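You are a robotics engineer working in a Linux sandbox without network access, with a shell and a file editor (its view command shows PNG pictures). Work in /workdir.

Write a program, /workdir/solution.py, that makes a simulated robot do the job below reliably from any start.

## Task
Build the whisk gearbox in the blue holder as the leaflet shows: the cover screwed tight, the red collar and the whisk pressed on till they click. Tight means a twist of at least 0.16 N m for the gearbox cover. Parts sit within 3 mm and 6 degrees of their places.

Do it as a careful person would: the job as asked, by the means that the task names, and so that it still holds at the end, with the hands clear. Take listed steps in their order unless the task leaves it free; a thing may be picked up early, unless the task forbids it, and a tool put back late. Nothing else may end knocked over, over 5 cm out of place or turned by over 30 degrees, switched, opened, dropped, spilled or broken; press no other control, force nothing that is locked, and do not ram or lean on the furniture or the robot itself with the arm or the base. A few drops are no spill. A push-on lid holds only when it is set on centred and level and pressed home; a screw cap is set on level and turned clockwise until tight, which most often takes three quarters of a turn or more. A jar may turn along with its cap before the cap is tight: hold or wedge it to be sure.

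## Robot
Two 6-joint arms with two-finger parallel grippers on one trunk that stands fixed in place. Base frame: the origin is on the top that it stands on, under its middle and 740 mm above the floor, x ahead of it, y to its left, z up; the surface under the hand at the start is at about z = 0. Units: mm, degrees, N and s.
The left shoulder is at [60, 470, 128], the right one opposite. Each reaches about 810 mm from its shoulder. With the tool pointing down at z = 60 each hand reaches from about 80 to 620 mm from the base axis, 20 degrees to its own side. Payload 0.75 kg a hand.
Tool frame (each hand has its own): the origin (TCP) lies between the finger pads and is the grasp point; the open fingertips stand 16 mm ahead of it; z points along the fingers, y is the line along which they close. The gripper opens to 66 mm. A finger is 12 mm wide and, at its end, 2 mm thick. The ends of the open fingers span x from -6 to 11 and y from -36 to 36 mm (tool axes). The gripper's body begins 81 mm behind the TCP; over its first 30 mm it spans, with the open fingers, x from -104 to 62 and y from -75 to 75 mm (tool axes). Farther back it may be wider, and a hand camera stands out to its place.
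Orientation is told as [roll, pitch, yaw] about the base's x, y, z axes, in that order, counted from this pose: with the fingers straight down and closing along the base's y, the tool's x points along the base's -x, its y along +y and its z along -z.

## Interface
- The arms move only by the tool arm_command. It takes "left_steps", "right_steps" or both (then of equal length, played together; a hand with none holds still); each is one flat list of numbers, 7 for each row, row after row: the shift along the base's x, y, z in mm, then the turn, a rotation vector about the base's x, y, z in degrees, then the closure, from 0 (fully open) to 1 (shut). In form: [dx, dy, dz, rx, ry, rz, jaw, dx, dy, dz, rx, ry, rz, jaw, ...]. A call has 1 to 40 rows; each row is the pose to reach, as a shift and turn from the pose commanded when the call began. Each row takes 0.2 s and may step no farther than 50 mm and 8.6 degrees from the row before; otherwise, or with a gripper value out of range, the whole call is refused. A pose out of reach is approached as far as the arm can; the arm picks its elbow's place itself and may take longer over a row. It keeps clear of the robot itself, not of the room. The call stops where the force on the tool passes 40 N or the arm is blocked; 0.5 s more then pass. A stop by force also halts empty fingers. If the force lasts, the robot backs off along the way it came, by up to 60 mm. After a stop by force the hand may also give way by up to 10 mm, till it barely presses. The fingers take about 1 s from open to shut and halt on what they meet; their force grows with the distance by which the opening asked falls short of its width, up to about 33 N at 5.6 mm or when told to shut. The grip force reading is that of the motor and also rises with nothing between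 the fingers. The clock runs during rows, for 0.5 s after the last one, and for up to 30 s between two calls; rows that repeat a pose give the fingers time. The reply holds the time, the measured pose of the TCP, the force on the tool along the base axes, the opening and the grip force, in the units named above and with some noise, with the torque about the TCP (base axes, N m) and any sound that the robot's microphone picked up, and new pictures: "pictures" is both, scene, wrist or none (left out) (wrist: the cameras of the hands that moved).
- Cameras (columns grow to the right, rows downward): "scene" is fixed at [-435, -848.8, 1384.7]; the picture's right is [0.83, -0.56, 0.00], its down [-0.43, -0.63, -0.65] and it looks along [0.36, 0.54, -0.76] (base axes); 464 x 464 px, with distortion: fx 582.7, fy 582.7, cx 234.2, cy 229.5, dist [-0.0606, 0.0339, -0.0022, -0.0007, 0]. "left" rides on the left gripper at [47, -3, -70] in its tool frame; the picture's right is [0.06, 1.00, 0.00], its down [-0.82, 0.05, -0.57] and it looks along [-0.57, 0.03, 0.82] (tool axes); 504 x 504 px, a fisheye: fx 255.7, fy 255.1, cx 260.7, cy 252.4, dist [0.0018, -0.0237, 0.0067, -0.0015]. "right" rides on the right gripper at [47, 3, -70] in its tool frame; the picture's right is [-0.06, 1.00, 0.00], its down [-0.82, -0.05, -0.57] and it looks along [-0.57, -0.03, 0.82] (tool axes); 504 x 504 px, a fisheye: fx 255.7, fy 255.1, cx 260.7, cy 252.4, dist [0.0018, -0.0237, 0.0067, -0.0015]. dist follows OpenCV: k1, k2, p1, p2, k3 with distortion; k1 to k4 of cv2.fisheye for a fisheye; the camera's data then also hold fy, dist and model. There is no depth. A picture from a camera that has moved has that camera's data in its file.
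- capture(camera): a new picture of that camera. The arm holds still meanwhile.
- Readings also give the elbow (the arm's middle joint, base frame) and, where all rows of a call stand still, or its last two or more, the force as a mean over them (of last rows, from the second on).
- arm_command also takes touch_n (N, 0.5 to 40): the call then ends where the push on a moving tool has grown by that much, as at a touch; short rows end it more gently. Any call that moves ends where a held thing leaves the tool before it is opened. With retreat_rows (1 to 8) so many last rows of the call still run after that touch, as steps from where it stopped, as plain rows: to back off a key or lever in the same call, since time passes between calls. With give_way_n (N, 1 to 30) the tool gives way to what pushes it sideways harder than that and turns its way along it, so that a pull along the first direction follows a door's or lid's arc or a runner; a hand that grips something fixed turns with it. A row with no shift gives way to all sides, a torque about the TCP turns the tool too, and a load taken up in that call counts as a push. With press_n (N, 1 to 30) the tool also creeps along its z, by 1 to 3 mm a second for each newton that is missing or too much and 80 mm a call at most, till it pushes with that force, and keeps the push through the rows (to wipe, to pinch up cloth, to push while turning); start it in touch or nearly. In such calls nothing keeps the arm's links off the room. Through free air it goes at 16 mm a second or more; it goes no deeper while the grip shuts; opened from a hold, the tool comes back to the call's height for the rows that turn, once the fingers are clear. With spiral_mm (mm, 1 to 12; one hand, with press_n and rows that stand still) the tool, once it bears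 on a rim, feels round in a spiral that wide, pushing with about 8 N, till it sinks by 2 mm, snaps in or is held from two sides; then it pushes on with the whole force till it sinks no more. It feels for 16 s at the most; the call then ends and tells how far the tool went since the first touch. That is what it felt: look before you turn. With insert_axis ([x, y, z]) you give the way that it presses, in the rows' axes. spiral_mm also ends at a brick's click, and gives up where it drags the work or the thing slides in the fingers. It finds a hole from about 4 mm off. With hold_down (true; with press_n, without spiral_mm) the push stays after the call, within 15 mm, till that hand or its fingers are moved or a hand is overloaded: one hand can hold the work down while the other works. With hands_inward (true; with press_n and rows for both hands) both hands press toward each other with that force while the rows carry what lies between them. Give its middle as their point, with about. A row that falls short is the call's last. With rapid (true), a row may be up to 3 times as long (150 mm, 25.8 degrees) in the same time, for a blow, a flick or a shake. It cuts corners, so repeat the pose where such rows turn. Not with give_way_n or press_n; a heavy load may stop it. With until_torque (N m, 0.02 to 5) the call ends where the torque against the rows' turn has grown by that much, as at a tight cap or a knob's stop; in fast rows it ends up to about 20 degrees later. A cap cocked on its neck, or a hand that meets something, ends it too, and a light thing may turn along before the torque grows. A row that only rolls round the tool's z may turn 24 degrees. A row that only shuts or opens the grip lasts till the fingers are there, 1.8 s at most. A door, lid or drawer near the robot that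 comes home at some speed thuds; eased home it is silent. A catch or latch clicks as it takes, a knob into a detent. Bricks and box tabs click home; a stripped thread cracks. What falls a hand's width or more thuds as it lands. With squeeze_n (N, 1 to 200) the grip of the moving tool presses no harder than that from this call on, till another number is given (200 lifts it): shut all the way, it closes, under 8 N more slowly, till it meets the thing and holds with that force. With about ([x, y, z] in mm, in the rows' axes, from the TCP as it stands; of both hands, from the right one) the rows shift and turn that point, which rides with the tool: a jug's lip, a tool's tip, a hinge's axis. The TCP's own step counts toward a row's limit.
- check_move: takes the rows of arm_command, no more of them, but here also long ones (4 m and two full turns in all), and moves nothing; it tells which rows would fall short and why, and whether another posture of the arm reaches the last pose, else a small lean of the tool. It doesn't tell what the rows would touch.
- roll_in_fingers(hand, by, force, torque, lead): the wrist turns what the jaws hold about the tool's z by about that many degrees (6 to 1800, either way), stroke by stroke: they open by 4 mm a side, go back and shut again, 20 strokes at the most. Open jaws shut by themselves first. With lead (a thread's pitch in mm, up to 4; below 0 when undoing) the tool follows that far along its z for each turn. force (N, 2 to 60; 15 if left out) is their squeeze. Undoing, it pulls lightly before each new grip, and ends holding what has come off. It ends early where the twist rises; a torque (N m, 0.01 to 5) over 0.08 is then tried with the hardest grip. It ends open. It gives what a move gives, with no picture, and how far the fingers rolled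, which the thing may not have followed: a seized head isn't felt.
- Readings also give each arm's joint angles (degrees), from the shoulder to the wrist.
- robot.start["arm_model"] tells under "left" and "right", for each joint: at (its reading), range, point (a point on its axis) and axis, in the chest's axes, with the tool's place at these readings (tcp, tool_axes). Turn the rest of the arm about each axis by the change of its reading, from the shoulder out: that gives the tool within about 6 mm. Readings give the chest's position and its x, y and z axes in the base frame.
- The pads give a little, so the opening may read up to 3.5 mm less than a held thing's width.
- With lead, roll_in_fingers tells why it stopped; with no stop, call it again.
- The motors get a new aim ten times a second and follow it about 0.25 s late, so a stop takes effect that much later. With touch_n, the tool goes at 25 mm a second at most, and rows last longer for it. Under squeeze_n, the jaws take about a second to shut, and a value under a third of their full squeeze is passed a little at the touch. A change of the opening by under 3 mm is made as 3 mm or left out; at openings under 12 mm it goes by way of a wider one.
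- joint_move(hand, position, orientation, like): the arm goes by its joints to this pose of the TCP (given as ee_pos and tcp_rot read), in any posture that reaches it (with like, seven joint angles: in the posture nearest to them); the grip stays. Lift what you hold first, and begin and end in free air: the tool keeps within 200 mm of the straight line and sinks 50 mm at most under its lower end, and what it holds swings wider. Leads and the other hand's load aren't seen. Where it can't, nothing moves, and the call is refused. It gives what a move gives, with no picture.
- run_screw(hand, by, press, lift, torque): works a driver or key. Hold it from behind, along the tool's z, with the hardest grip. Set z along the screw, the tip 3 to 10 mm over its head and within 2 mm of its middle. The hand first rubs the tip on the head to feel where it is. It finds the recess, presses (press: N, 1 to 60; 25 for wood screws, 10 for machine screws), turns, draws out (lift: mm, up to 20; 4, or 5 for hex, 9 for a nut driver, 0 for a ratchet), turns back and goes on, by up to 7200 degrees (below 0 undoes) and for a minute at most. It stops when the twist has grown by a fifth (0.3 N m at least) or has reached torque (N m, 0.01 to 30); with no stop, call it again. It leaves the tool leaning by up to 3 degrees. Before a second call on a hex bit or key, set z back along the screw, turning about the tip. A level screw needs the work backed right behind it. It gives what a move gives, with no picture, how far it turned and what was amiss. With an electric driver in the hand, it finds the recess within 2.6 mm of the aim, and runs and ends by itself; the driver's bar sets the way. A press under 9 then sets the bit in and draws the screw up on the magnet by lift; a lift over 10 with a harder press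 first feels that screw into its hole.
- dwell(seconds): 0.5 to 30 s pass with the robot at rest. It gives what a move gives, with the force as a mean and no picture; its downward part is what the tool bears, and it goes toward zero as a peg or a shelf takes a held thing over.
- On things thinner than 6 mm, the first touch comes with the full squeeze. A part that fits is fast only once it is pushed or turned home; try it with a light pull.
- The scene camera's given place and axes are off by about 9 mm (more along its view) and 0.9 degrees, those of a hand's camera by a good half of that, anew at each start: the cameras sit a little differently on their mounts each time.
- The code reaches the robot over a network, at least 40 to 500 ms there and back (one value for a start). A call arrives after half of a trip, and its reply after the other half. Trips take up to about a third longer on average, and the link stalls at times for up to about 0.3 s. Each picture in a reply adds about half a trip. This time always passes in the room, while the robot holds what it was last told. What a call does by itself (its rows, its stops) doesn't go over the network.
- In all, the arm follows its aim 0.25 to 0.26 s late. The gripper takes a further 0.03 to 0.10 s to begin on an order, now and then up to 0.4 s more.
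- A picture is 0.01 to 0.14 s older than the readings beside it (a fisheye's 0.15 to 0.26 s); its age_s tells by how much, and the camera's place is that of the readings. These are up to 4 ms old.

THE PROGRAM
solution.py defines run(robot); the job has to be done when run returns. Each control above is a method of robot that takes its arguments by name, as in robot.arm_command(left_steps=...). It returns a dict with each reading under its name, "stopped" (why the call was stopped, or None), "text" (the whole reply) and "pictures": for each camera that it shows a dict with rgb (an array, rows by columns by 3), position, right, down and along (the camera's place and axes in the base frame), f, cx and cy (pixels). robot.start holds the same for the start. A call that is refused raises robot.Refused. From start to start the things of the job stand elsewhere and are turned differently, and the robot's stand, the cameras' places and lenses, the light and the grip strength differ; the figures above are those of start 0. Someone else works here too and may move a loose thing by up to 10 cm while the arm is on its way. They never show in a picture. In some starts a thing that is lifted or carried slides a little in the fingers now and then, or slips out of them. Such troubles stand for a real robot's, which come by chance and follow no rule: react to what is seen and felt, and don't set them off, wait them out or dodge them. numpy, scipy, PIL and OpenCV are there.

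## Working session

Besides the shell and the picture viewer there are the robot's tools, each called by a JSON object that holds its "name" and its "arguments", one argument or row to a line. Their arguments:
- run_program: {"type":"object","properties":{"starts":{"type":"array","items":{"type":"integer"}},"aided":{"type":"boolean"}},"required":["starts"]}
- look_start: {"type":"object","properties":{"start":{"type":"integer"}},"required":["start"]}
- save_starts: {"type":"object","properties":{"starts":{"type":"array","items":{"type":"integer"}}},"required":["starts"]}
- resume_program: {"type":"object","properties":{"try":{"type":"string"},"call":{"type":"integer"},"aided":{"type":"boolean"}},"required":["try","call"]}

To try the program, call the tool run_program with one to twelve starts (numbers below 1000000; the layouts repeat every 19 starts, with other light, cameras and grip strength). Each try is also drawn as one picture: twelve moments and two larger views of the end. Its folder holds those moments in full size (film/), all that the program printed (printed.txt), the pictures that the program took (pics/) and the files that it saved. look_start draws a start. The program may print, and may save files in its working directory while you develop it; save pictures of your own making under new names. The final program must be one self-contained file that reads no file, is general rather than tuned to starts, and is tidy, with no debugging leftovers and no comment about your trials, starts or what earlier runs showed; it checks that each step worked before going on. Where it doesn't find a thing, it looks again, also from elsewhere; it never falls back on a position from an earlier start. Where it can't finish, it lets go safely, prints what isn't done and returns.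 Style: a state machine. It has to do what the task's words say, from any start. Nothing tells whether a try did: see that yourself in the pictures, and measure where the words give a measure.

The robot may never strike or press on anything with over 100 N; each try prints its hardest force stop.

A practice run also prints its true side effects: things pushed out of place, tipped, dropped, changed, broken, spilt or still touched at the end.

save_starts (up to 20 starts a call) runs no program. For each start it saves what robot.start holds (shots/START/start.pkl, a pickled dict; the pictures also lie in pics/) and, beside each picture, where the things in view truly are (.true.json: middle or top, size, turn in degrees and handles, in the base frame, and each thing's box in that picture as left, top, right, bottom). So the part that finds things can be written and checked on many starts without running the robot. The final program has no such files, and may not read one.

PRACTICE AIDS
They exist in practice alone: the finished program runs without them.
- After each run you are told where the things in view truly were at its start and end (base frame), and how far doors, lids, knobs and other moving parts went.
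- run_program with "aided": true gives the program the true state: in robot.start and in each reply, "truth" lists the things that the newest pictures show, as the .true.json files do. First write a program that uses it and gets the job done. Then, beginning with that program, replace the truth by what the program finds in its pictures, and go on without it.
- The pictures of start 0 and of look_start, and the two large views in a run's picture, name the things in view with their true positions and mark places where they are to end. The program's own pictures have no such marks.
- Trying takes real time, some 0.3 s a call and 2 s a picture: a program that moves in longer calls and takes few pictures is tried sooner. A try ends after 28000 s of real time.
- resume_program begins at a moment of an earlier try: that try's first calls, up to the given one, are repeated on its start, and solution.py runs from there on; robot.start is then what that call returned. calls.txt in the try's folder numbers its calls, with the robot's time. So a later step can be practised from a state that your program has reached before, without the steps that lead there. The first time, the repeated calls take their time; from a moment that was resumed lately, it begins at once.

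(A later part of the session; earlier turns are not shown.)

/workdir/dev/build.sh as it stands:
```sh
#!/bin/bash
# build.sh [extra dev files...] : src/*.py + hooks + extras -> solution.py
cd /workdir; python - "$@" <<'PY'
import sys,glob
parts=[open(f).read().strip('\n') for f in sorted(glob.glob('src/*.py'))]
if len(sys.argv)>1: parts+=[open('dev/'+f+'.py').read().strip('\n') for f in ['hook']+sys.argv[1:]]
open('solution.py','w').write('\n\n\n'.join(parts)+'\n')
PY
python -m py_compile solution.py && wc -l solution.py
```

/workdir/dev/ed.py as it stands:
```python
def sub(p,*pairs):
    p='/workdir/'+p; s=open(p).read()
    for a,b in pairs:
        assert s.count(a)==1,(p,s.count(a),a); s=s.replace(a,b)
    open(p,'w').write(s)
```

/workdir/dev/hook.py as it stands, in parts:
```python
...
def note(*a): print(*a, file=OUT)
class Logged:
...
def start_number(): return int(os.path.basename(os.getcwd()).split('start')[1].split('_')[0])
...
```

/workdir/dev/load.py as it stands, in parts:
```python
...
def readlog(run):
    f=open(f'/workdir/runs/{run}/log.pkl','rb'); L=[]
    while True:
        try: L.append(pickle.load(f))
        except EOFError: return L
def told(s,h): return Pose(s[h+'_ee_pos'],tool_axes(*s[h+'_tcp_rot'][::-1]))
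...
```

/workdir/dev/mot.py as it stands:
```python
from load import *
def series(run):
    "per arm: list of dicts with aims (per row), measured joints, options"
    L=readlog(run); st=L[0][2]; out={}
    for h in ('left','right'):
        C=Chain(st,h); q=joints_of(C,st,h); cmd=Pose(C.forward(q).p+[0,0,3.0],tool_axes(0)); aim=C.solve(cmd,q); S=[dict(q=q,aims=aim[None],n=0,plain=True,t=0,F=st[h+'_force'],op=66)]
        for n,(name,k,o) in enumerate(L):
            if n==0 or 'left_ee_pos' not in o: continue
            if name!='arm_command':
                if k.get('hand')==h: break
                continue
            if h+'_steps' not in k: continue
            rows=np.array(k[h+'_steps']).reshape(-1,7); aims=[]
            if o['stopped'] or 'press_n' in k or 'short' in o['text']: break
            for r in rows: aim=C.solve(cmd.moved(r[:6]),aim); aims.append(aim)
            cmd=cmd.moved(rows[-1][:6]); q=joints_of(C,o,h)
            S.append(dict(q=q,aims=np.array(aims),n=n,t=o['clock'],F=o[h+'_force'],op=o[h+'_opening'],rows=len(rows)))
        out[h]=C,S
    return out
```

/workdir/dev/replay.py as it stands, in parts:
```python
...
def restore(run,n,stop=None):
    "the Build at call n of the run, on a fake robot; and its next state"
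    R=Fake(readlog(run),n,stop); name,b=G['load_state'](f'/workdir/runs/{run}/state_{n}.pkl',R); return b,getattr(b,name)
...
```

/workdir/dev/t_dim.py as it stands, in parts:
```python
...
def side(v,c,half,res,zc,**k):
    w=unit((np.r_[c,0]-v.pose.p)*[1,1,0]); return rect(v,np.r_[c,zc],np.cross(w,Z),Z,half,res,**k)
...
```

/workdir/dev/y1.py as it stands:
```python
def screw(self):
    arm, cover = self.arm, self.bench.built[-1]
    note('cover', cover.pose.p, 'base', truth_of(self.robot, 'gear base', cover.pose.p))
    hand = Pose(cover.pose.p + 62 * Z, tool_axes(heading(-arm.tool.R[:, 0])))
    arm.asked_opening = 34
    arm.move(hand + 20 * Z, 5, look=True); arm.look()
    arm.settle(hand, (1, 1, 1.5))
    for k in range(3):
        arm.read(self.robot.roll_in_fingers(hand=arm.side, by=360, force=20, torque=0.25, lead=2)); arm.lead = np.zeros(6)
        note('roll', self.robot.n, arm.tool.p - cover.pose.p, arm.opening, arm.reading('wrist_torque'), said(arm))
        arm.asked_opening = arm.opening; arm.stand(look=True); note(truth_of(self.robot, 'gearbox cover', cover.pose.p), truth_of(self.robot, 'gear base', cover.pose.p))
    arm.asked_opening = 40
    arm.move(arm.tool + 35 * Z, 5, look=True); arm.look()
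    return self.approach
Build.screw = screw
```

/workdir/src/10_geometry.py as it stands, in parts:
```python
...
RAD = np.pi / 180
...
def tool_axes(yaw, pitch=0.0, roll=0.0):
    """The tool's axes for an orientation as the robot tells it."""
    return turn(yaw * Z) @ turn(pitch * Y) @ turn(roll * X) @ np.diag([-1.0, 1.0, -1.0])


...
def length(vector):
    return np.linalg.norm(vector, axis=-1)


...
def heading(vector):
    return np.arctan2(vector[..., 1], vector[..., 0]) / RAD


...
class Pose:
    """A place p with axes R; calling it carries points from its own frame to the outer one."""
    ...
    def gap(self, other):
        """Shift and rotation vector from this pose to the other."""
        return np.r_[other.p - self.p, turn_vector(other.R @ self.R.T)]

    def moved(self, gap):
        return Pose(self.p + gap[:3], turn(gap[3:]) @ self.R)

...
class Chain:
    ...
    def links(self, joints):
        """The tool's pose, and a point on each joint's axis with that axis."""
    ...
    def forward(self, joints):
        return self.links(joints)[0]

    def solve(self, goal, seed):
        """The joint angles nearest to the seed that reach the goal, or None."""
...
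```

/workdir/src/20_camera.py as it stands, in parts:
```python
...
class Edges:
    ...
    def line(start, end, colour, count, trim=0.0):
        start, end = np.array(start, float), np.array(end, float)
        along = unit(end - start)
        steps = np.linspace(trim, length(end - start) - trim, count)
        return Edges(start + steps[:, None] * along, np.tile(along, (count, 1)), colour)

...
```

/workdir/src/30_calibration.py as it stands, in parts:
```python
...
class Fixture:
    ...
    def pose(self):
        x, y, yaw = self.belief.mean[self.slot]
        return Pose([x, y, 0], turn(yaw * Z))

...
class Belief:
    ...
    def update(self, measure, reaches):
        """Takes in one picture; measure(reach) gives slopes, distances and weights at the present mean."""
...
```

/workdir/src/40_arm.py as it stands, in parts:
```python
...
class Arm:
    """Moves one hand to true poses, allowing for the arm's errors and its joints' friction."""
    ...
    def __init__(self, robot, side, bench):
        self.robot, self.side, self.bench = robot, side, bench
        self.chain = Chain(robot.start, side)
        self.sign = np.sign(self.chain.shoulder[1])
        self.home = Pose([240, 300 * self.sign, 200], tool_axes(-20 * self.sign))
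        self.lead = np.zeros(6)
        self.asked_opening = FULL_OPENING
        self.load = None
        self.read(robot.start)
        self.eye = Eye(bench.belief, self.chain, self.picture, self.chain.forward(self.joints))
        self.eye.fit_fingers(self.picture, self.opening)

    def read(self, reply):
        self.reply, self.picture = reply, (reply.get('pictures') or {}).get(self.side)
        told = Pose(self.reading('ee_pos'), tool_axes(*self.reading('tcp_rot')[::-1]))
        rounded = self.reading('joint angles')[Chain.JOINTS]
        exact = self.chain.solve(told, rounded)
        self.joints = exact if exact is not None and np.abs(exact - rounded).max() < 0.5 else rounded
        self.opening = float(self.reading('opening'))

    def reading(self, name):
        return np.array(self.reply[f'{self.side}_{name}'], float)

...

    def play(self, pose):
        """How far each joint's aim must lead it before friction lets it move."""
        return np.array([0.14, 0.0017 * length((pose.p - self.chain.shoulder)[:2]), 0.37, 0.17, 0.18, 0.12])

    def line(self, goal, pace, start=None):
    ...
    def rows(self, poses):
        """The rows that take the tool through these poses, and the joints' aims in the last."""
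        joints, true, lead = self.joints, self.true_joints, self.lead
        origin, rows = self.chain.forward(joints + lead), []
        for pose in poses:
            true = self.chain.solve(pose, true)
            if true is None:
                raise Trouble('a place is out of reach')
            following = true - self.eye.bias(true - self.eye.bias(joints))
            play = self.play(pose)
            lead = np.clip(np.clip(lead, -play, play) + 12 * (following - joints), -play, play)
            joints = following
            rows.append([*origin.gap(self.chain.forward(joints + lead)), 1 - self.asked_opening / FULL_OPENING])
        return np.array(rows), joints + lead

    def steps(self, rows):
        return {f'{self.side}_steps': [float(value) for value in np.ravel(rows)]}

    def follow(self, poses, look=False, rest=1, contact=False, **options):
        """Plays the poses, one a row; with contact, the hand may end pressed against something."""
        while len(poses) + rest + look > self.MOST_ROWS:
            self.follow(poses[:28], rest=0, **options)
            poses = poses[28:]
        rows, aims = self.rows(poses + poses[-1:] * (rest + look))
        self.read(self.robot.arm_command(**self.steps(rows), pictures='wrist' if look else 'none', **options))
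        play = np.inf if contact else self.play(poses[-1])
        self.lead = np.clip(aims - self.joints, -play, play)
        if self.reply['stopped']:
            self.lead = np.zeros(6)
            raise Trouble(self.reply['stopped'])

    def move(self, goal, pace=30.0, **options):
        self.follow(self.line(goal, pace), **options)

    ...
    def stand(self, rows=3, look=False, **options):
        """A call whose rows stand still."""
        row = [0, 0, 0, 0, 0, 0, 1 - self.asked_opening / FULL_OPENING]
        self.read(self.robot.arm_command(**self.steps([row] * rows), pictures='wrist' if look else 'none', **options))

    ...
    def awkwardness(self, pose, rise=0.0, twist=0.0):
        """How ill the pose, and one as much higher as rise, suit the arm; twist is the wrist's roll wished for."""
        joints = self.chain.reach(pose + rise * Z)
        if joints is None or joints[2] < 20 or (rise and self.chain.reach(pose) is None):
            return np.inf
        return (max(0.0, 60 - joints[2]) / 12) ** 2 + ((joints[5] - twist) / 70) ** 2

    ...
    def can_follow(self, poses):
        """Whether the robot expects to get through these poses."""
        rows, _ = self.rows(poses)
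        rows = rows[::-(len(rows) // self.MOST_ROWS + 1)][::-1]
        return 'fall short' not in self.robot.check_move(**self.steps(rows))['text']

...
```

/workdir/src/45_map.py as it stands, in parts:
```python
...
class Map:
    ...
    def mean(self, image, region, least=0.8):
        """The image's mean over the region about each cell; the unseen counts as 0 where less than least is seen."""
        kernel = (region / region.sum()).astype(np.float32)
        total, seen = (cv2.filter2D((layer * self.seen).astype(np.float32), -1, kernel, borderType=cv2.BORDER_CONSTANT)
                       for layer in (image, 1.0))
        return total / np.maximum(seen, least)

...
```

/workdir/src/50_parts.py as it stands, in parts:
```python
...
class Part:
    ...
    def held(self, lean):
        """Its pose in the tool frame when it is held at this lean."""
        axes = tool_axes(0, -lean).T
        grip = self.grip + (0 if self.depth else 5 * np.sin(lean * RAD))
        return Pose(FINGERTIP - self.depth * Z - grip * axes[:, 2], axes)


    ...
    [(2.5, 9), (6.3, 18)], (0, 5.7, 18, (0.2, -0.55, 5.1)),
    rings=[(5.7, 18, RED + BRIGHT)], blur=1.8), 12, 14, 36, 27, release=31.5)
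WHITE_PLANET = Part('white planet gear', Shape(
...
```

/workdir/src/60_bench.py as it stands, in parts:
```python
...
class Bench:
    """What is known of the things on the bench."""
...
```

```bash
cd /workdir && cat > dev/x4.py <<'E'
def run(robot):
    robot = Logged(robot); rng = np.random.default_rng(start_number()); B = Bench()
    A = {s: Arm(robot, s, B) for s in ('left', 'right')}
    cmd = {s: a.chain.forward(a.joints) for s, a in A.items()}
    def play(seq, **k):
        for s in seq:
            k.update(A[s].steps([[*cmd[s].gap(p), 0] for p in seq[s]])); cmd[s] = seq[s][-1]
        r = robot.arm_command(**k, pictures='none')
        for a in A.values(): a.read(r)
    def to(goals, rest=1, n=None):
        n = n or max(len(A[s].line(g, 30, cmd[s])) for s, g in goals.items())
        play({s: [cmd[s].moved(cmd[s].gap(g) * k / n) for k in range(1, n + 1)] + [g] * rest for s, g in goals.items()})
    for t in range(26):
        goals = {}
        for s, a in A.items():
            while True:
                p = np.array([rng.uniform(170, 400), a.sign * rng.uniform(130, 380), rng.uniform(150, 260)])
                g = Pose(p, tool_axes(heading(p - a.chain.shoulder) + rng.uniform(-30, 30), -rng.choice([0, 0, 15, 25])))
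                if a.awkwardness(g) < 4 and length((p - a.chain.shoulder)[:2]) > 260: break
            goals[s] = g
        to(goals)
    base = {'left': Pose([330, 110, 200], tool_axes(-50)), 'right': Pose([250, -200, 200], tool_axes(20))}
    note('small', robot.n)
    for t in range(12):
        to({s: g + 25 * Z for s, g in base.items()}); to(base, n=5)
        for d in (0.3, 1, 2, 0, 0.05):
            to({s: g + -d * Z for s, g in cmd.items()}, n=1)
    note('press', robot.n)
    for t in range(10):
        for s, a in A.items():
            cmd[s] = a.chain.forward(a.joints)
        to({s: g + 25 * Z for s, g in base.items()}); to(base, n=5)
        for s, a in A.items():
            for rows, force in ((1, 2), (2, 5)):
                before = a.chain.forward(a.joints); t0 = a.reply['clock']
                a.stand(rows, press_n=force, insert_axis=[0, 0, -1]); note(s, rows, force, round(a.reply['clock'] - t0, 1), before.gap(a.chain.forward(a.joints)), a.reply['stopped'], a.reply['text'][-200:] if t == 0 else '')
E
dev/build.sh x4
```

```text
1564 solution.py
```

{"name": "run_program", "arguments": {
  "starts": [5,1]
}}

```text
start 5: the program ran to its end; ended at 226 s after 170 calls; force stops 0; side effects: none; picture: runs/016_start5/film.png
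truly, at the start (base frame, mm): brass pinion middle [461.0, 98.0, 9.0], turned 29.0 degrees; yellow bell gear middle [188.0, -182.0, 17.0], turned -109.0 degrees; pin deck middle [156.0, -276.0, 17.0], turned -109.0 degrees; spindle gear middle [278.0, -212.0, 24.0], turned -109.0 degrees; brass bush middle [217.0, 325.0, 9.0], turned -72.0 degrees; spindle bearing middle [237.0, 263.0, 8.0], turned -72.0 degrees; white planet gear middle [99.0, 286.0, 9.0], turned -72.0 degrees; black planet gear middle [158.0, 306.0, 9.0], turned -72.0 degrees; white planet gear middle [119.0, 224.0, 9.0], turned -72.0 degrees; black planet gear middle [178.0, 244.0, 9.0], turned -72.0 degrees; white planet gear middle [140.0, 163.0, 9.0], turned -72.0 degrees; black planet gear middle [199.0, 182.0, 9.0], turned -72.0 degrees; gearbox cover middle [246.0, -307.0, 38.0], turned -109.0 degrees; nose collar middle [258.0, 201.0, 9.0], turned -72.0 degrees; wire whisk middle [347.0, -44.0, 24.0], turned 61.0 degrees; gear base middle [250.0, 10.0, 26.0], turned -90.0 degrees
truly, at the end (base frame, mm): brass pinion middle [461.0, 98.0, 9.0], turned 29.0 degrees; yellow bell gear middle [188.0, -182.0, 17.0], turned -109.0 degrees; pin deck middle [156.0, -276.0, 17.0], turned -109.0 degrees; spindle gear middle [278.0, -212.0, 24.0], turned -109.0 degrees; brass bush middle [217.0, 325.0, 9.0], turned -72.0 degrees; spindle bearing middle [237.0, 263.0, 8.0], turned -72.0 degrees; white planet gear middle [99.0, 286.0, 9.0], turned -72.0 degrees; black planet gear middle [158.0, 306.0, 9.0], turned -72.0 degrees; white planet gear middle [119.0, 224.0, 9.0], turned -72.0 degrees; black planet gear middle [178.0, 244.0, 9.0], turned -72.0 degrees; white planet gear middle [140.0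, 163.0, 9.0], turned -72.0 degrees; black planet gear middle [199.0, 182.0, 9.0], turned -72.0 degrees; gearbox cover middle [246.0, -307.0, 38.0], turned -109.0 degrees; nose collar middle [258.0, 201.0, 9.0], turned -72.0 degrees; wire whisk middle [347.0, -44.0, 24.0], turned 61.0 degrees; white gear tray middle [215.0, -244.0, 8.0], turned -109.0 degrees

start 1: the program ran to its end; ended at 217 s after 170 calls; force stops 0; side effects: none; picture: runs/016_start1/film.png
truly, at the start (base frame, mm): brass pinion middle [413.0, -211.0, 9.0], turned 154.0 degrees; yellow bell gear middle [208.0, -237.0, 17.0], turned -101.0 degrees; pin deck middle [189.0, -335.0, 17.0], turned -101.0 degrees; spindle gear middle [301.0, -255.0, 24.0], turned -101.0 degrees; brass bush middle [248.0, 237.0, 9.0], turned -123.0 degrees; spindle bearing middle [212.0, 183.0, 8.0], turned -123.0 degrees; white planet gear middle [143.0, 305.0, 9.0], turned -123.0 degrees; black planet gear middle [196.0, 271.0, 9.0], turned -123.0 degrees; white planet gear middle [108.0, 250.0, 9.0], turned -123.0 degrees; black planet gear middle [160.0, 216.0, 9.0], turned -123.0 degrees; white planet gear middle [73.0, 196.0, 9.0], turned -123.0 degrees; black planet gear middle [125.0, 162.0, 9.0], turned -123.0 degrees; gearbox cover middle [282.0, -353.0, 38.0], turned -101.0 degrees; nose collar middle [177.0, 128.0, 9.0], turned -123.0 degrees; wire whisk middle [291.0, -158.0, 15.0], turned -104.0 degrees; gear base middle [200.0, -40.0, 26.0], turned -90.0 degrees
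truly, at the end (base frame, mm): brass pinion middle [413.0, -211.0, 9.0], turned 154.0 degrees; yellow bell gear middle [208.0, -237.0, 17.0], turned -101.0 degrees; pin deck middle [189.0, -335.0, 17.0], turned -101.0 degrees; spindle gear middle [301.0, -255.0, 24.0], turned -101.0 degrees; brass bush middle [248.0, 237.0, 9.0], turned -123.0 degrees; spindle bearing middle [212.0, 183.0, 8.0], turned -123.0 degrees; white planet gear middle [143.0, 305.0, 9.0], turned -123.0 degrees; black planet gear middle [196.0, 271.0, 9.0], turned -123.0 degrees; white planet gear middle [108.0, 250.0, 9.0], turned -123.0 degrees; black planet gear middle [160.0, 216.0, 9.0], turned -123.0 degrees; white planet gear middle [73.0, 196.0, 9.0], turned -123.0 degrees; black planet gear middle [125.0, 162.0, 9.0], turned -123.0 degrees; gearbox cover middle [282.0, -353.0, 38.0], turned -101.0 degrees; nose collar middle [177.0, 128.0, 9.0], turned -123.0 degrees; wire whisk middle [291.0, -158.0, 15.0], turned -104.0 degrees; white gear tray middle [242.0, -294.0, 8.0], turned -101.0 degrees
```

```bash
cd /workdir && head -30 runs/016_start5/out.txt | cut -c1-330; cat > /tmp/t.py <<'E'
import sys; sys.path.insert(0,'/workdir/dev')
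from mot import *
np.set_printoptions(precision=2)
for run in ('016_start5','016_start1'):
    for h,(C,S) in series(run).items():
        G=[]
        for t in range(12):
            s=S[27+7*t+1:27+7*t+7]; P=[C.forward(x['q']) for x in s]; G.append([a.gap(b) for a,b in zip(P,P[1:])]+[C.forward(s[0]['aims'][-1]).gap(P[0])])
        G=np.array(G); print(run,h)
        for k,d in enumerate((0.3,1,2,0,0.05,'abs')): print('  ',d,G[:,k].mean(0),G[:,k].std(0))
E
python /tmp/t.py
```

```text
small 26
press 110
left 1 2 0.8 [-0.   0.1 -0.   0.   0.   0. ] None ]
right_elbow: [78.1, -445.2, 431.9]
left joints allow a turn about the tool's z of: [170.0, -170.0]
chest position: [-0.0, -0.1, 127.8]
chest axes: [[1.0, 0.0, 0.0], [0.0, 1.0, 0.0], [0.0, 0.0, 1.0]]
left 2 5 0.9 [-0.1  0.  -5.9  0.1  0.1  0. ] None ]
right_elbow: [78.1, -445.2, 431.9]
left joints allow a turn about the tool's z of: [170.0, -170.0]
chest position: [-0.0, -0.1, 127.8]
chest axes: [[1.0, 0.0, 0.0], [0.0, 1.0, 0.0], [0.0, 0.0, 1.0]]
right 1 2 2.5 [-0.   0.  -0.5  0.   0.   0. ] None 
right_elbow: [78.1, -445.2, 431.9]
right joints allow a turn about the tool's z of: [140.0, -210.0]
chest position: [-0.0, -0.1, 127.8]
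chest axes: [[1.0, 0.0, 0.0], [0.0, 1.0, 0.0], [0.0, 0.0, 1.0]]
right 2 5 0.9 [-0.   0.2 -3.6  0.1 -0.1  0. ] None 
right_elbow: [78.1, -445.2, 431.9]
right joints allow a turn about the tool's z of: [140.0, -210.0]
chest position: [-0.0, -0.1, 127.8]
chest axes: [[1.0, 0.0, 0.0], [0.0, 1.0, 0.0], [0.0, 0.0, 1.0]]
left 1 2 0.7 [-0.1  0.4 -1.2  0.1  0.1 -0. ] None 
left 2 5 1.0 [-0.  0. -5.  0.  0.  0.] None 
right 1 2 2.5 [-0.1 -0.4 -0.9  0.   0.   0. ] None 
right 2 5 0.9 [ 0.1  0.4 -3.7  0.  -0.1 -0. ] None 
left 1 2 0.7 [ 0.2  0.1 -0.7 -0.1 -0.1  0. ] None 
left 2 5 1.0 [-0.2  0.2 -5.6  0.1  0.1 -0. ] None 
right 1 2 2.4 [-0.   0.  -0.5 -0.1 -0.  -0. ] None 
right 2 5 1.1 [-0.3 -0.2 -4.4 -0.   0.   0.1] None 
016_start5 left
   0.3 [-0.09  0.13 -0.45  0.02  0.02 -0.  ] [0.11 0.14 0.38 0.03 0.03 0.  ]
   1 [ 0.02  0.03 -0.9   0.   -0.   -0.  ] [0.13 0.2  0.6  0.05 0.05 0.  ]
   2 [ 0.13 -0.22 -1.53 -0.06 -0.05  0.  ] [0.28 0.36 1.07 0.08 0.06 0.  ]
   0 [-0.05  0.04 -0.08  0.02  0.02 -0.  ] [0.05 0.09 0.08 0.03 0.03 0.  ]
   0.05 [ 0.03 -0.02 -0.21 -0.01 -0.01 -0.  ] [0.11 0.09 0.2  0.02 0.02 0.  ]
   abs [-0.21  0.73 -4.19  0.6   0.9  -0.24] [0.6  0.47 1.26 0.12 0.1  0.06]
016_start5 right
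   0.3 [-0.07 -0.16 -0.5  -0.02  0.02  0.  ] [0.1  0.19 0.48 0.05 0.03 0.  ]
   1 [-0.08 -0.08 -1.07  0.02 -0.    0.  ] [0.26 0.23 0.7  0.06 0.05 0.  ]
   2 [ 0.02  0.01 -1.59  0.02 -0.04 -0.01] [0.29 0.56 0.8  0.11 0.08 0.03]
   0 [-0.02 -0.06 -0.12 -0.01  0.   -0.  ] [0.06 0.05 0.06 0.03 0.03 0.  ]
   0.05 [-0.07 -0.18 -0.31 -0.01  0.01 -0.  ] [0.1  0.25 0.42 0.04 0.05 0.  ]
   abs [-0.22  0.02  0.82 -0.43  0.5   0.21] [0.32 0.43 0.94 0.12 0.11 0.03]
016_start1 left
   0.3 [-0.05  0.04 -0.21  0.01  0.01 -0.  ] [0.05 0.06 0.16 0.03 0.02 0.  ]
   1 [-0.07 -0.09 -1.27 -0.01 -0.01 -0.  ] [0.16 0.19 0.5  0.06 0.05 0.  ]
   2 [ 0.12 -0.1  -2.04 -0.04 -0.03 -0.01] [0.24 0.42 0.89 0.09 0.08 0.03]
   0 [-0.03  0.06 -0.09  0.01  0.01 -0.  ] [0.05 0.05 0.05 0.02 0.02 0.  ]
   0.05 [-0.02 -0.   -0.15  0.    0.    0.  ] [0.04 0.06 0.17 0.   0.   0.  ]
   abs [-0.18  1.63 -1.79  0.48  0.9  -0.2 ] [0.17 0.36 0.94 0.12 0.06 0.04]
016_start1 right
   0.3 [ 0.01  0.02 -0.22 -0.02 -0.01  0.02] [0.09 0.09 0.18 0.04 0.04 0.04]
   1 [-0.18 -0.15 -1.37 -0.03  0.01 -0.01] [0.19 0.34 0.58 0.09 0.05 0.03]
   2 [-0.14 -0.18 -1.88 -0.03  0.01 -0.01] [0.25 0.35 0.81 0.08 0.07 0.03]
   0 [-0.03 -0.07 -0.17 -0.01  0.01 -0.  ] [0.05 0.05 0.05 0.03 0.04 0.04]
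   0.05 [-0.02 -0.02 -0.16 -0.01  0.02  0.01] [0.04 0.06 0.08 0.01 0.03 0.05]
   abs [-0.7  -1.11 -0.27 -0.07  0.44  0.36] [0.29 0.4  0.92 0.09 0.08 0.05]
```

```bash
cd /workdir && cat > /tmp/t.py <<'E'
import sys; sys.path.insert(0,'/workdir/dev')
from mot import *
np.set_printoptions(precision=3)
def levers(C,q):
    tool,P,A=C.links(q); pts=np.array([P[2],P[4],tool.p])
    # torque about each joint of a unit weight at elbow, wrist, tool
    T=np.array([[np.cross(p-P[j],-Z)@A[j] for p in pts] for j in range(6)])/100
    T[2:,0]=0; T[4:,1]=0; return T
rows={j:[] for j in range(6)}; g=0
for run in ['016_start5','016_start1']+[f'014_start{k}' for k in range(10)]+['015_start5','015_start0','015_start16']:
    for h,(C,S) in series(run).items():
        S=S[:27]; pos=S[0]['q']; last=S[0]['aims'][-1]
        for a,s in zip(S,S[1:]):
            A=np.vstack([a['aims'][-1:],s['aims']]); d=np.diff(A,axis=0); T=levers(C,s['q'])
            for j in range(6):
                # last monotone run
                dd=d[np.abs(d[:,j])>1e-3,j][::-1]; 
                if not len(dd): continue
                sg=np.sign(dd[0]); runlen=np.abs(dd[:np.argmax(np.r_[np.sign(dd)!=sg,True])].sum())
                if runlen>2.5: rows[j].append((g,sg,*T[j],(s['aims'][-1]-s['q'])[j],dd[0],run.startswith('016')))
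        g+=1
for j in range(6):
    R=np.array(rows[j]); G=np.eye(g)[R[:,0].astype(int)]; T=R[:,2:5]; y=R[:,5]; sg=R[:,1]
    for name,F in (('tool only',np.c_[sg,sg*np.abs(T[:,2]),T[:,2]]),('wrist+tool',np.c_[sg,sg*np.abs(T[:,2]),T[:,1:]]),('all',np.c_[sg,sg*np.abs(T[:,2]),T,R[:,6]])):
        M=np.c_[F,G]; w=np.linalg.solve(M.T@M+np.diag([1e-6]*F.shape[1]+[.3]*g),M.T@y); r=y-M@w
        print(j,name,len(y),w[:F.shape[1]],'res %.2f'%r.std(),'016: %.2f'%r[R[:,7]>0].std(),'off sd %.2f'%w[F.shape[1]:].std())
E
python /tmp/t.py
```

```text
0 tool only 167 [0.088 0.    0.   ] res 0.17 016: 0.21 off sd 0.12
0 wrist+tool 167 [0.088 0.    0.    0.   ] res 0.17 016: 0.21 off sd 0.12
0 all 167 [0.07  0.    0.    0.    0.    0.008] res 0.17 016: 0.21 off sd 0.12
1 tool only 158 [-0.453  0.272 -0.194] res 0.20 016: 0.21 off sd 0.20
1 wrist+tool 158 [-0.465  0.276 -0.18  -0.02 ] res 0.20 016: 0.21 off sd 0.19
1 all 158 [-0.364  0.252 -0.188 -0.096 -0.028  0.02 ] res 0.19 016: 0.20 off sd 0.18
2 tool only 168 [0.228 0.063 0.007] res 0.24 016: 0.24 off sd 0.25
2 wrist+tool 168 [ 0.125  0.096  0.076 -0.057] res 0.24 016: 0.24 off sd 0.25
2 all 168 [ 0.032  0.104  0.     0.104 -0.093  0.027] res 0.24 016: 0.24 off sd 0.24
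3 tool only 103 [ 0.09   0.468 -0.056] res 0.16 016: 0.19 off sd 0.17
3 wrist+tool 103 [   0.089    0.47  -109.255   -0.062] res 0.16 016: 0.20 off sd 0.17
3 all 103 [   0.073    0.446    0.    -105.213   -0.006    0.019] res 0.16 016: 0.19 off sd 0.17
4 tool only 167 [ 0.261  0.091 -0.045] res 0.22 016: 0.23 off sd 0.23
4 wrist+tool 167 [ 0.261  0.091  0.    -0.045] res 0.22 016: 0.23 off sd 0.23
4 all 167 [ 0.229  0.08   0.     0.    -0.027  0.018] res 0.22 016: 0.23 off sd 0.23
5 tool only 175 [   0.153   30.829 -395.966] res 0.28 016: 0.31 off sd 0.23
5 wrist+tool 175 [   0.153   30.829    0.    -395.966] res 0.28 016: 0.31 off sd 0.23
5 all 175 [   0.103   15.81     0.       0.    -364.455    0.015] res 0.28 016: 0.31 off sd 0.22
```

```bash
cd /workdir && cat > /tmp/t.py <<'E'
import sys; sys.path.insert(0,'/workdir/dev')
from mot import *
np.set_printoptions(precision=2)
base = {'left': Pose([330, 110, 200], tool_axes(-50)), 'right': Pose([250, -200, 200], tool_axes(20))}
for run in ('016_start5','016_start1'):
    L=readlog(run)
    if run.endswith('5'): print([l for l in L[113][2]['text'].split('\n') if not l.startswith(('right','chest'))]); print(L[113][2].keys())
    for h in base:
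        G=np.array([base[h].gap(told(L[112+6*t][2],h)) for t in range(1,10)]); print(run,h,G.mean(0),G.std(0))
        k=114 if h=='left' else 116
        G=np.array([told(L[k-1+6*t][2],h).gap(told(L[k+6*t][2],h)) for t in range(10)]); print('    press',G.mean(0),G.std(0))
        G=np.array([told(L[k-2+6*t][2],h).gap(told(L[k+6*t][2],h)) for t in range(10)]); print('    both ',G.mean(0),G.std(0))
E
python /tmp/t.py
```

```text
['clock: 165.8', 'left_ee_pos: [329.6, 109.8, 198.4]', 'left_tcp_rot: [0.1, 0.3, -50.3]', 'left_force: [6.0, -7.8, 3.2]', 'left_wrist_torque: [0.11, 0.2, -0.04]', 'left_opening: 66.1', 'left_finger_force: 0.0', 'left_joint angles: [53.2, 18.4, 0.0, 70.8, 0.0, 91.2, 2.8]', 'left_elbow: [151.0, 349.0, 394.0]', "left joints allow a turn about the tool's z of: [170.0, -170.0]"]
dict_keys(['stopped', 'text', 'clock', 'left_ee_pos', 'left_tcp_rot', 'left_force', 'left_wrist_torque', 'left_opening', 'left_finger_force', 'left_joint angles', 'left_elbow', 'right_ee_pos', 'right_tcp_rot', 'right_force', 'right_wrist_torque', 'right_opening', 'right_finger_force', 'right_joint angles', 'right_elbow', "left joints allow a turn about the tool's z of", 'chest position', 'chest axes', 'pictures'])
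016_start5 left [-0.14 -0.41  0.37 -0.11 -0.05  0.02] [0.88 0.46 2.14 0.22 0.19 0.13]
    press [-0.01  0.04 -5.33  0.03  0.01  0.  ] [0.2  0.35 0.52 0.11 0.07 0.  ]
    both  [ 0.03  0.09 -6.13  0.04  0.    0.  ] [0.13 0.26 0.79 0.08 0.06 0.  ]
016_start5 right [-0.14  0.27 -1.28 -0.13  0.05 -0.02] [0.4  0.51 1.08 0.13 0.08 0.18]
    press [-0.14 -0.03 -3.65  0.06 -0.04  0.02] [0.17 0.27 0.67 0.06 0.06 0.04]
    both  [-0.1   0.05 -3.92  0.11 -0.08  0.02] [0.13 0.22 0.64 0.05 0.06 0.04]
016_start1 left [ 0.11 -0.11 -0.37  0.01 -0.03 -0.03] [0.29 0.36 0.79 0.07 0.15 0.05]
    press [-0.02 -0.01 -5.2  -0.01 -0.01  0.  ] [0.23 0.24 0.5  0.05 0.05 0.  ]
    both  [-0.02 -0.01 -5.73 -0.02 -0.01  0.01] [0.2  0.22 0.55 0.07 0.06 0.03]
016_start1 right [ 0.03  0.1  -1.01 -0.07  0.03 -0.02] [0.36 0.77 0.9  0.13 0.14 0.24]
    press [-0.25 -0.23 -3.77  0.01 -0.02 -0.  ] [0.15 0.21 0.42 0.06 0.05 0.  ]
    both  [-0.13 -0.09 -4.19  0.06 -0.05 -0.  ] [0.28 0.32 0.39 0.09 0.07 0.  ]
```

```bash
cd /workdir
python - <<'E'
import sys; sys.path.insert(0,'dev')
from ed import sub
sub('src/40_arm.py',
("        self.lead = np.zeros(6)\n        self.asked","        self.asked"),
("        self.read(robot.start)\n","        self.read(robot.start)\n        self.aims = self.joints + self.give(self.chain.forward(self.joints))[0]\n"),
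('''    def play(self, pose):
        """How far each joint's aim must lead it before friction lets it move."""
        return np.array([0.14, 0.0017 * length((pose.p - self.chain.shoulder)[:2]), 0.37, 0.17, 0.18, 0.12])
''','''    def give(self, pose):
        """How far each joint's aim lies from it to bear the weight, and how far it must lead to overcome friction."""
        reach = length((pose.p - self.chain.shoulder)[:2])
        return (np.array([0, -0.0019 * reach, 0, 0, 0, 0]),
                np.array([0.12, max(0.25, 0.0026 * reach - 0.4), 0.37, 0.16, 0.22, 0.14]))
'''),
('''        """The rows that take the tool through these poses, and the joints' aims in the last."""
        joints, true, lead = self.joints, self.true_joints, self.lead
        origin, rows = self.chain.forward(joints + lead), []
''','''        """The rows that take the tool through these poses, with the joints' aims and their readings in the last."""
        joints, true, origin, rows = self.joints, self.true_joints, self.chain.forward(self.aims), []
        lead = self.aims - joints - self.give(origin)[0]
'''),
("            play = self.play(pose)\n","            sag, play = self.give(pose)\n"),
("self.chain.forward(joints + lead)), 1 -","self.chain.forward(joints + sag + lead)), 1 -"),
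("return np.array(rows), joints + lead","return np.array(rows), joints + sag + lead, joints"),
("rows, aims = self.rows(","rows, aims, expected = self.rows("),
('''        play = np.inf if contact else self.play(poses[-1])
        self.lead = np.clip(aims - self.joints, -play, play)
        if self.reply['stopped']:
            self.lead = np.zeros(6)
''','''        self.aims = aims if contact else aims + 0.4 * (self.joints - expected)
        if self.reply['stopped']:
            self.aims = self.joints
'''),
("        rows, _ = self.rows(poses)\n","        rows = self.rows(poses)[0]\n"))
sub('src/50_parts.py',
("grip = self.grip + (0 if self.depth else 5 * np.sin(lean * RAD))","grip = max(self.grip, 2.5 + 5 * np.sin(lean * RAD))"),
("12, 14, 36, 27, release=31.5)","12, 13, 36, 27, release=32.5)"))
sub('dev/y1.py',("arm.lead = np.zeros(6)","arm.aims = arm.joints"))
E
cat >> dev/trace.py <<'E'
_follow = Arm.follow
def _traced_follow(self, poses, **k):
    _follow(self, poses, **k); self.last_error = poses[-1].gap(self.tool)
    with open('moves.txt', 'a') as f: print(self.robot.n, self.side[0], len(poses), 'goal', poses[-1].p, 'err', self.last_error, 'F', self.reading('force'), 'op', self.opening, file=f)
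Arm.follow = _traced_follow
E
dev/build.sh trace y1
```

```text
1607 solution.py
```

{"name": "run_program", "arguments": {
  "starts": [5,0,16],
  "aided": true
}}

```text
start 5: the program ran to its end; ended at 174 s after 84 calls; force stops 0; side effects: none; picture: runs/017_start5/film.png
truly, at the start (base frame, mm): brass pinion middle [461.0, 98.0, 9.0], turned 29.0 degrees; yellow bell gear middle [188.0, -182.0, 17.0], turned -109.0 degrees; pin deck middle [156.0, -276.0, 17.0], turned -109.0 degrees; spindle gear middle [278.0, -212.0, 24.0], turned -109.0 degrees; brass bush middle [217.0, 325.0, 9.0], turned -72.0 degrees; spindle bearing middle [237.0, 263.0, 8.0], turned -72.0 degrees; white planet gear middle [99.0, 286.0, 9.0], turned -72.0 degrees; black planet gear middle [158.0, 306.0, 9.0], turned -72.0 degrees; white planet gear middle [119.0, 224.0, 9.0], turned -72.0 degrees; black planet gear middle [178.0, 244.0, 9.0], turned -72.0 degrees; white planet gear middle [140.0, 163.0, 9.0], turned -72.0 degrees; black planet gear middle [199.0, 182.0, 9.0], turned -72.0 degrees; gearbox cover middle [246.0, -307.0, 38.0], turned -109.0 degrees; nose collar middle [258.0, 201.0, 9.0], turned -72.0 degrees; wire whisk middle [347.0, -44.0, 24.0], turned 61.0 degrees; gear base middle [250.0, 10.0, 26.0], turned -90.0 degrees
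truly, at the end (base frame, mm): brass pinion middle [250.0, 10.0, 36.0], turned 30.0 degrees; yellow bell gear middle [188.0, -182.0, 17.0], turned -109.0 degrees; pin deck middle [156.0, -276.0, 17.0], turned -109.0 degrees; spindle gear middle [278.0, -212.0, 24.0], turned -109.0 degrees; brass bush middle [217.0, 325.0, 9.0], turned -72.0 degrees; spindle bearing middle [237.0, 263.0, 8.0], turned -72.0 degrees; white planet gear middle [99.0, 286.0, 9.0], turned -72.0 degrees; black planet gear middle [158.0, 306.0, 9.0], turned -72.0 degrees; white planet gear middle [243.0, 22.0, 41.0], turned -60.0 degrees; black planet gear middle [178.0, 244.0, 9.0], turned -72.0 degrees; white planet gear middle [263.0, 11.0, 41.0], turned 3.0 degrees; black planet gear middle [199.0, 182.0, 9.0], turned -72.0 degrees; gearbox cover middle [246.0, -307.0, 38.0], turned -109.0 degrees; nose collar middle [258.0, 201.0, 9.0], turned -72.0 degrees; wire whisk middle [347.0, -44.0, 24.0], turned 61.0 degrees; gear base middle [250.0, 10.0, 26.0], turned -90.0 degrees
trouble: no arm can get there

start 0: the program ran to its end; ended at 349 s after 161 calls; force stops 0; side effects: gb steel1 is still touched; picture: runs/017_start0/film.png
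truly, at the start (base frame, mm): brass pinion middle [438.0, 190.0, 9.0], turned 21.0 degrees; yellow bell gear middle [124.0, -207.0, 17.0], turned -64.0 degrees; pin deck middle [168.0, -297.0, 17.0], turned -64.0 degrees; spindle gear middle [210.0, -165.0, 24.0], turned -64.0 degrees; brass bush middle [348.0, 318.0, 9.0], turned -83.0 degrees; spindle bearing middle [356.0, 253.0, 8.0], turned -83.0 degrees; white planet gear middle [225.0, 304.0, 9.0], turned -83.0 degrees; black planet gear middle [287.0, 311.0, 9.0], turned -83.0 degrees; white planet gear middle [233.0, 239.0, 9.0], turned -83.0 degrees; black planet gear middle [294.0, 246.0, 9.0], turned -83.0 degrees; white planet gear middle [240.0, 174.0, 9.0], turned -83.0 degrees; black planet gear middle [302.0, 182.0, 9.0], turned -83.0 degrees; gearbox cover middle [254.0, -255.0, 38.0], turned -64.0 degrees; nose collar middle [363.0, 189.0, 9.0], turned -83.0 degrees; wire whisk middle [388.0, -29.0, 23.0], turned -51.0 degrees; blue gear tray middle [294.0, 246.0, 8.0], turned -83.0 degrees
truly, at the end (base frame, mm): yellow bell gear middle [251.0, 10.0, 49.0], turned -63.0 degrees; pin deck middle [251.0, 9.0, 49.0], turned -89.0 degrees; spindle gear middle [210.0, -165.0, 24.0], turned -64.0 degrees; black planet gear middle [243.0, 20.0, 67.0], turned -96.0 degrees; black planet gear middle [264.0, 9.0, 57.0], turned -35.0 degrees; gearbox cover middle [254.0, -255.0, 38.0], turned -64.0 degrees; nose collar middle [363.0, 189.0, 9.0], turned -83.0 degrees; wire whisk middle [388.0, -29.0, 23.0], turned -51.0 degrees; gear base middle [250.0, 10.0, 26.0], turned -89.0 degrees; whisk block middle [364.0, 13.0, 9.0], turned -98.0 degrees; white gear tray middle [187.0, -232.0, 8.0],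 turned -64.0 degrees; blue gear tray middle [294.0, 246.0, 8.0], turned -83.0 degrees; leaflet middle [603.0, 83.0, 133.0], turned -95.0 degrees
trouble: the part does not go on

start 16: the program ran to its end; ended at 120 s after 41 calls; force stops 0; side effects: none; picture: runs/017_start16/film.png
truly, at the start (base frame, mm): brass pinion middle [361.0, 7.0, 9.0], turned -162.0 degrees; yellow bell gear middle [210.0, -307.0, 17.0], turned -74.0 degrees; pin deck middle [238.0, -403.0, 17.0], turned -74.0 degrees; spindle gear middle [301.0, -281.0, 24.0], turned -74.0 degrees; brass bush middle [292.0, 241.0, 9.0], turned -99.0 degrees; spindle bearing middle [282.0, 177.0, 8.0], turned -99.0 degrees; white planet gear middle [169.0, 260.0, 9.0], turned -99.0 degrees; black planet gear middle [231.0, 251.0, 9.0], turned -99.0 degrees; white planet gear middle [159.0, 196.0, 9.0], turned -99.0 degrees; black planet gear middle [220.0, 187.0, 9.0], turned -99.0 degrees; white planet gear middle [149.0, 132.0, 9.0], turned -99.0 degrees; black planet gear middle [210.0, 122.0, 9.0], turned -99.0 degrees; gearbox cover middle [329.0, -377.0, 38.0], turned -74.0 degrees; nose collar middle [272.0, 113.0, 9.0], turned -99.0 degrees; wire whisk middle [346.0, -132.0, 24.0], turned 138.0 degrees; whisk block middle [375.0, -90.0, 9.0], turned -90.0 degrees
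truly, at the end (base frame, mm): brass pinion middle [250.0, -91.0, 36.0], turned -168.0 degrees; yellow bell gear middle [210.0, -307.0, 17.0], turned -74.0 degrees; spindle gear middle [301.0, -281.0, 24.0], turned -74.0 degrees; brass bush middle [292.0, 241.0, 9.0], turned -99.0 degrees; spindle bearing middle [282.0, 177.0, 8.0], turned -99.0 degrees; white planet gear middle [169.0, 260.0, 9.0], turned -99.0 degrees; black planet gear middle [231.0, 251.0, 9.0], turned -99.0 degrees; white planet gear middle [159.0, 196.0, 9.0], turned -99.0 degrees; black planet gear middle [220.0, 187.0, 9.0], turned -99.0 degrees; white planet gear middle [149.0, 132.0, 9.0], turned -99.0 degrees; black planet gear middle [210.0, 122.0, 9.0], turned -99.0 degrees; gearbox cover middle [329.0, -377.0, 38.0], turned -74.0 degrees; nose collar middle [272.0, 113.0, 9.0], turned -99.0 degrees; wire whisk middle [346.0, -132.0, 24.0], turned 138.0 degrees; gear base middle [250.0, -90.0, 26.0], turned -90.0 degrees; whisk block middle [375.0, -90.0, 9.0], turned -90.0 degrees
trouble: not found
```

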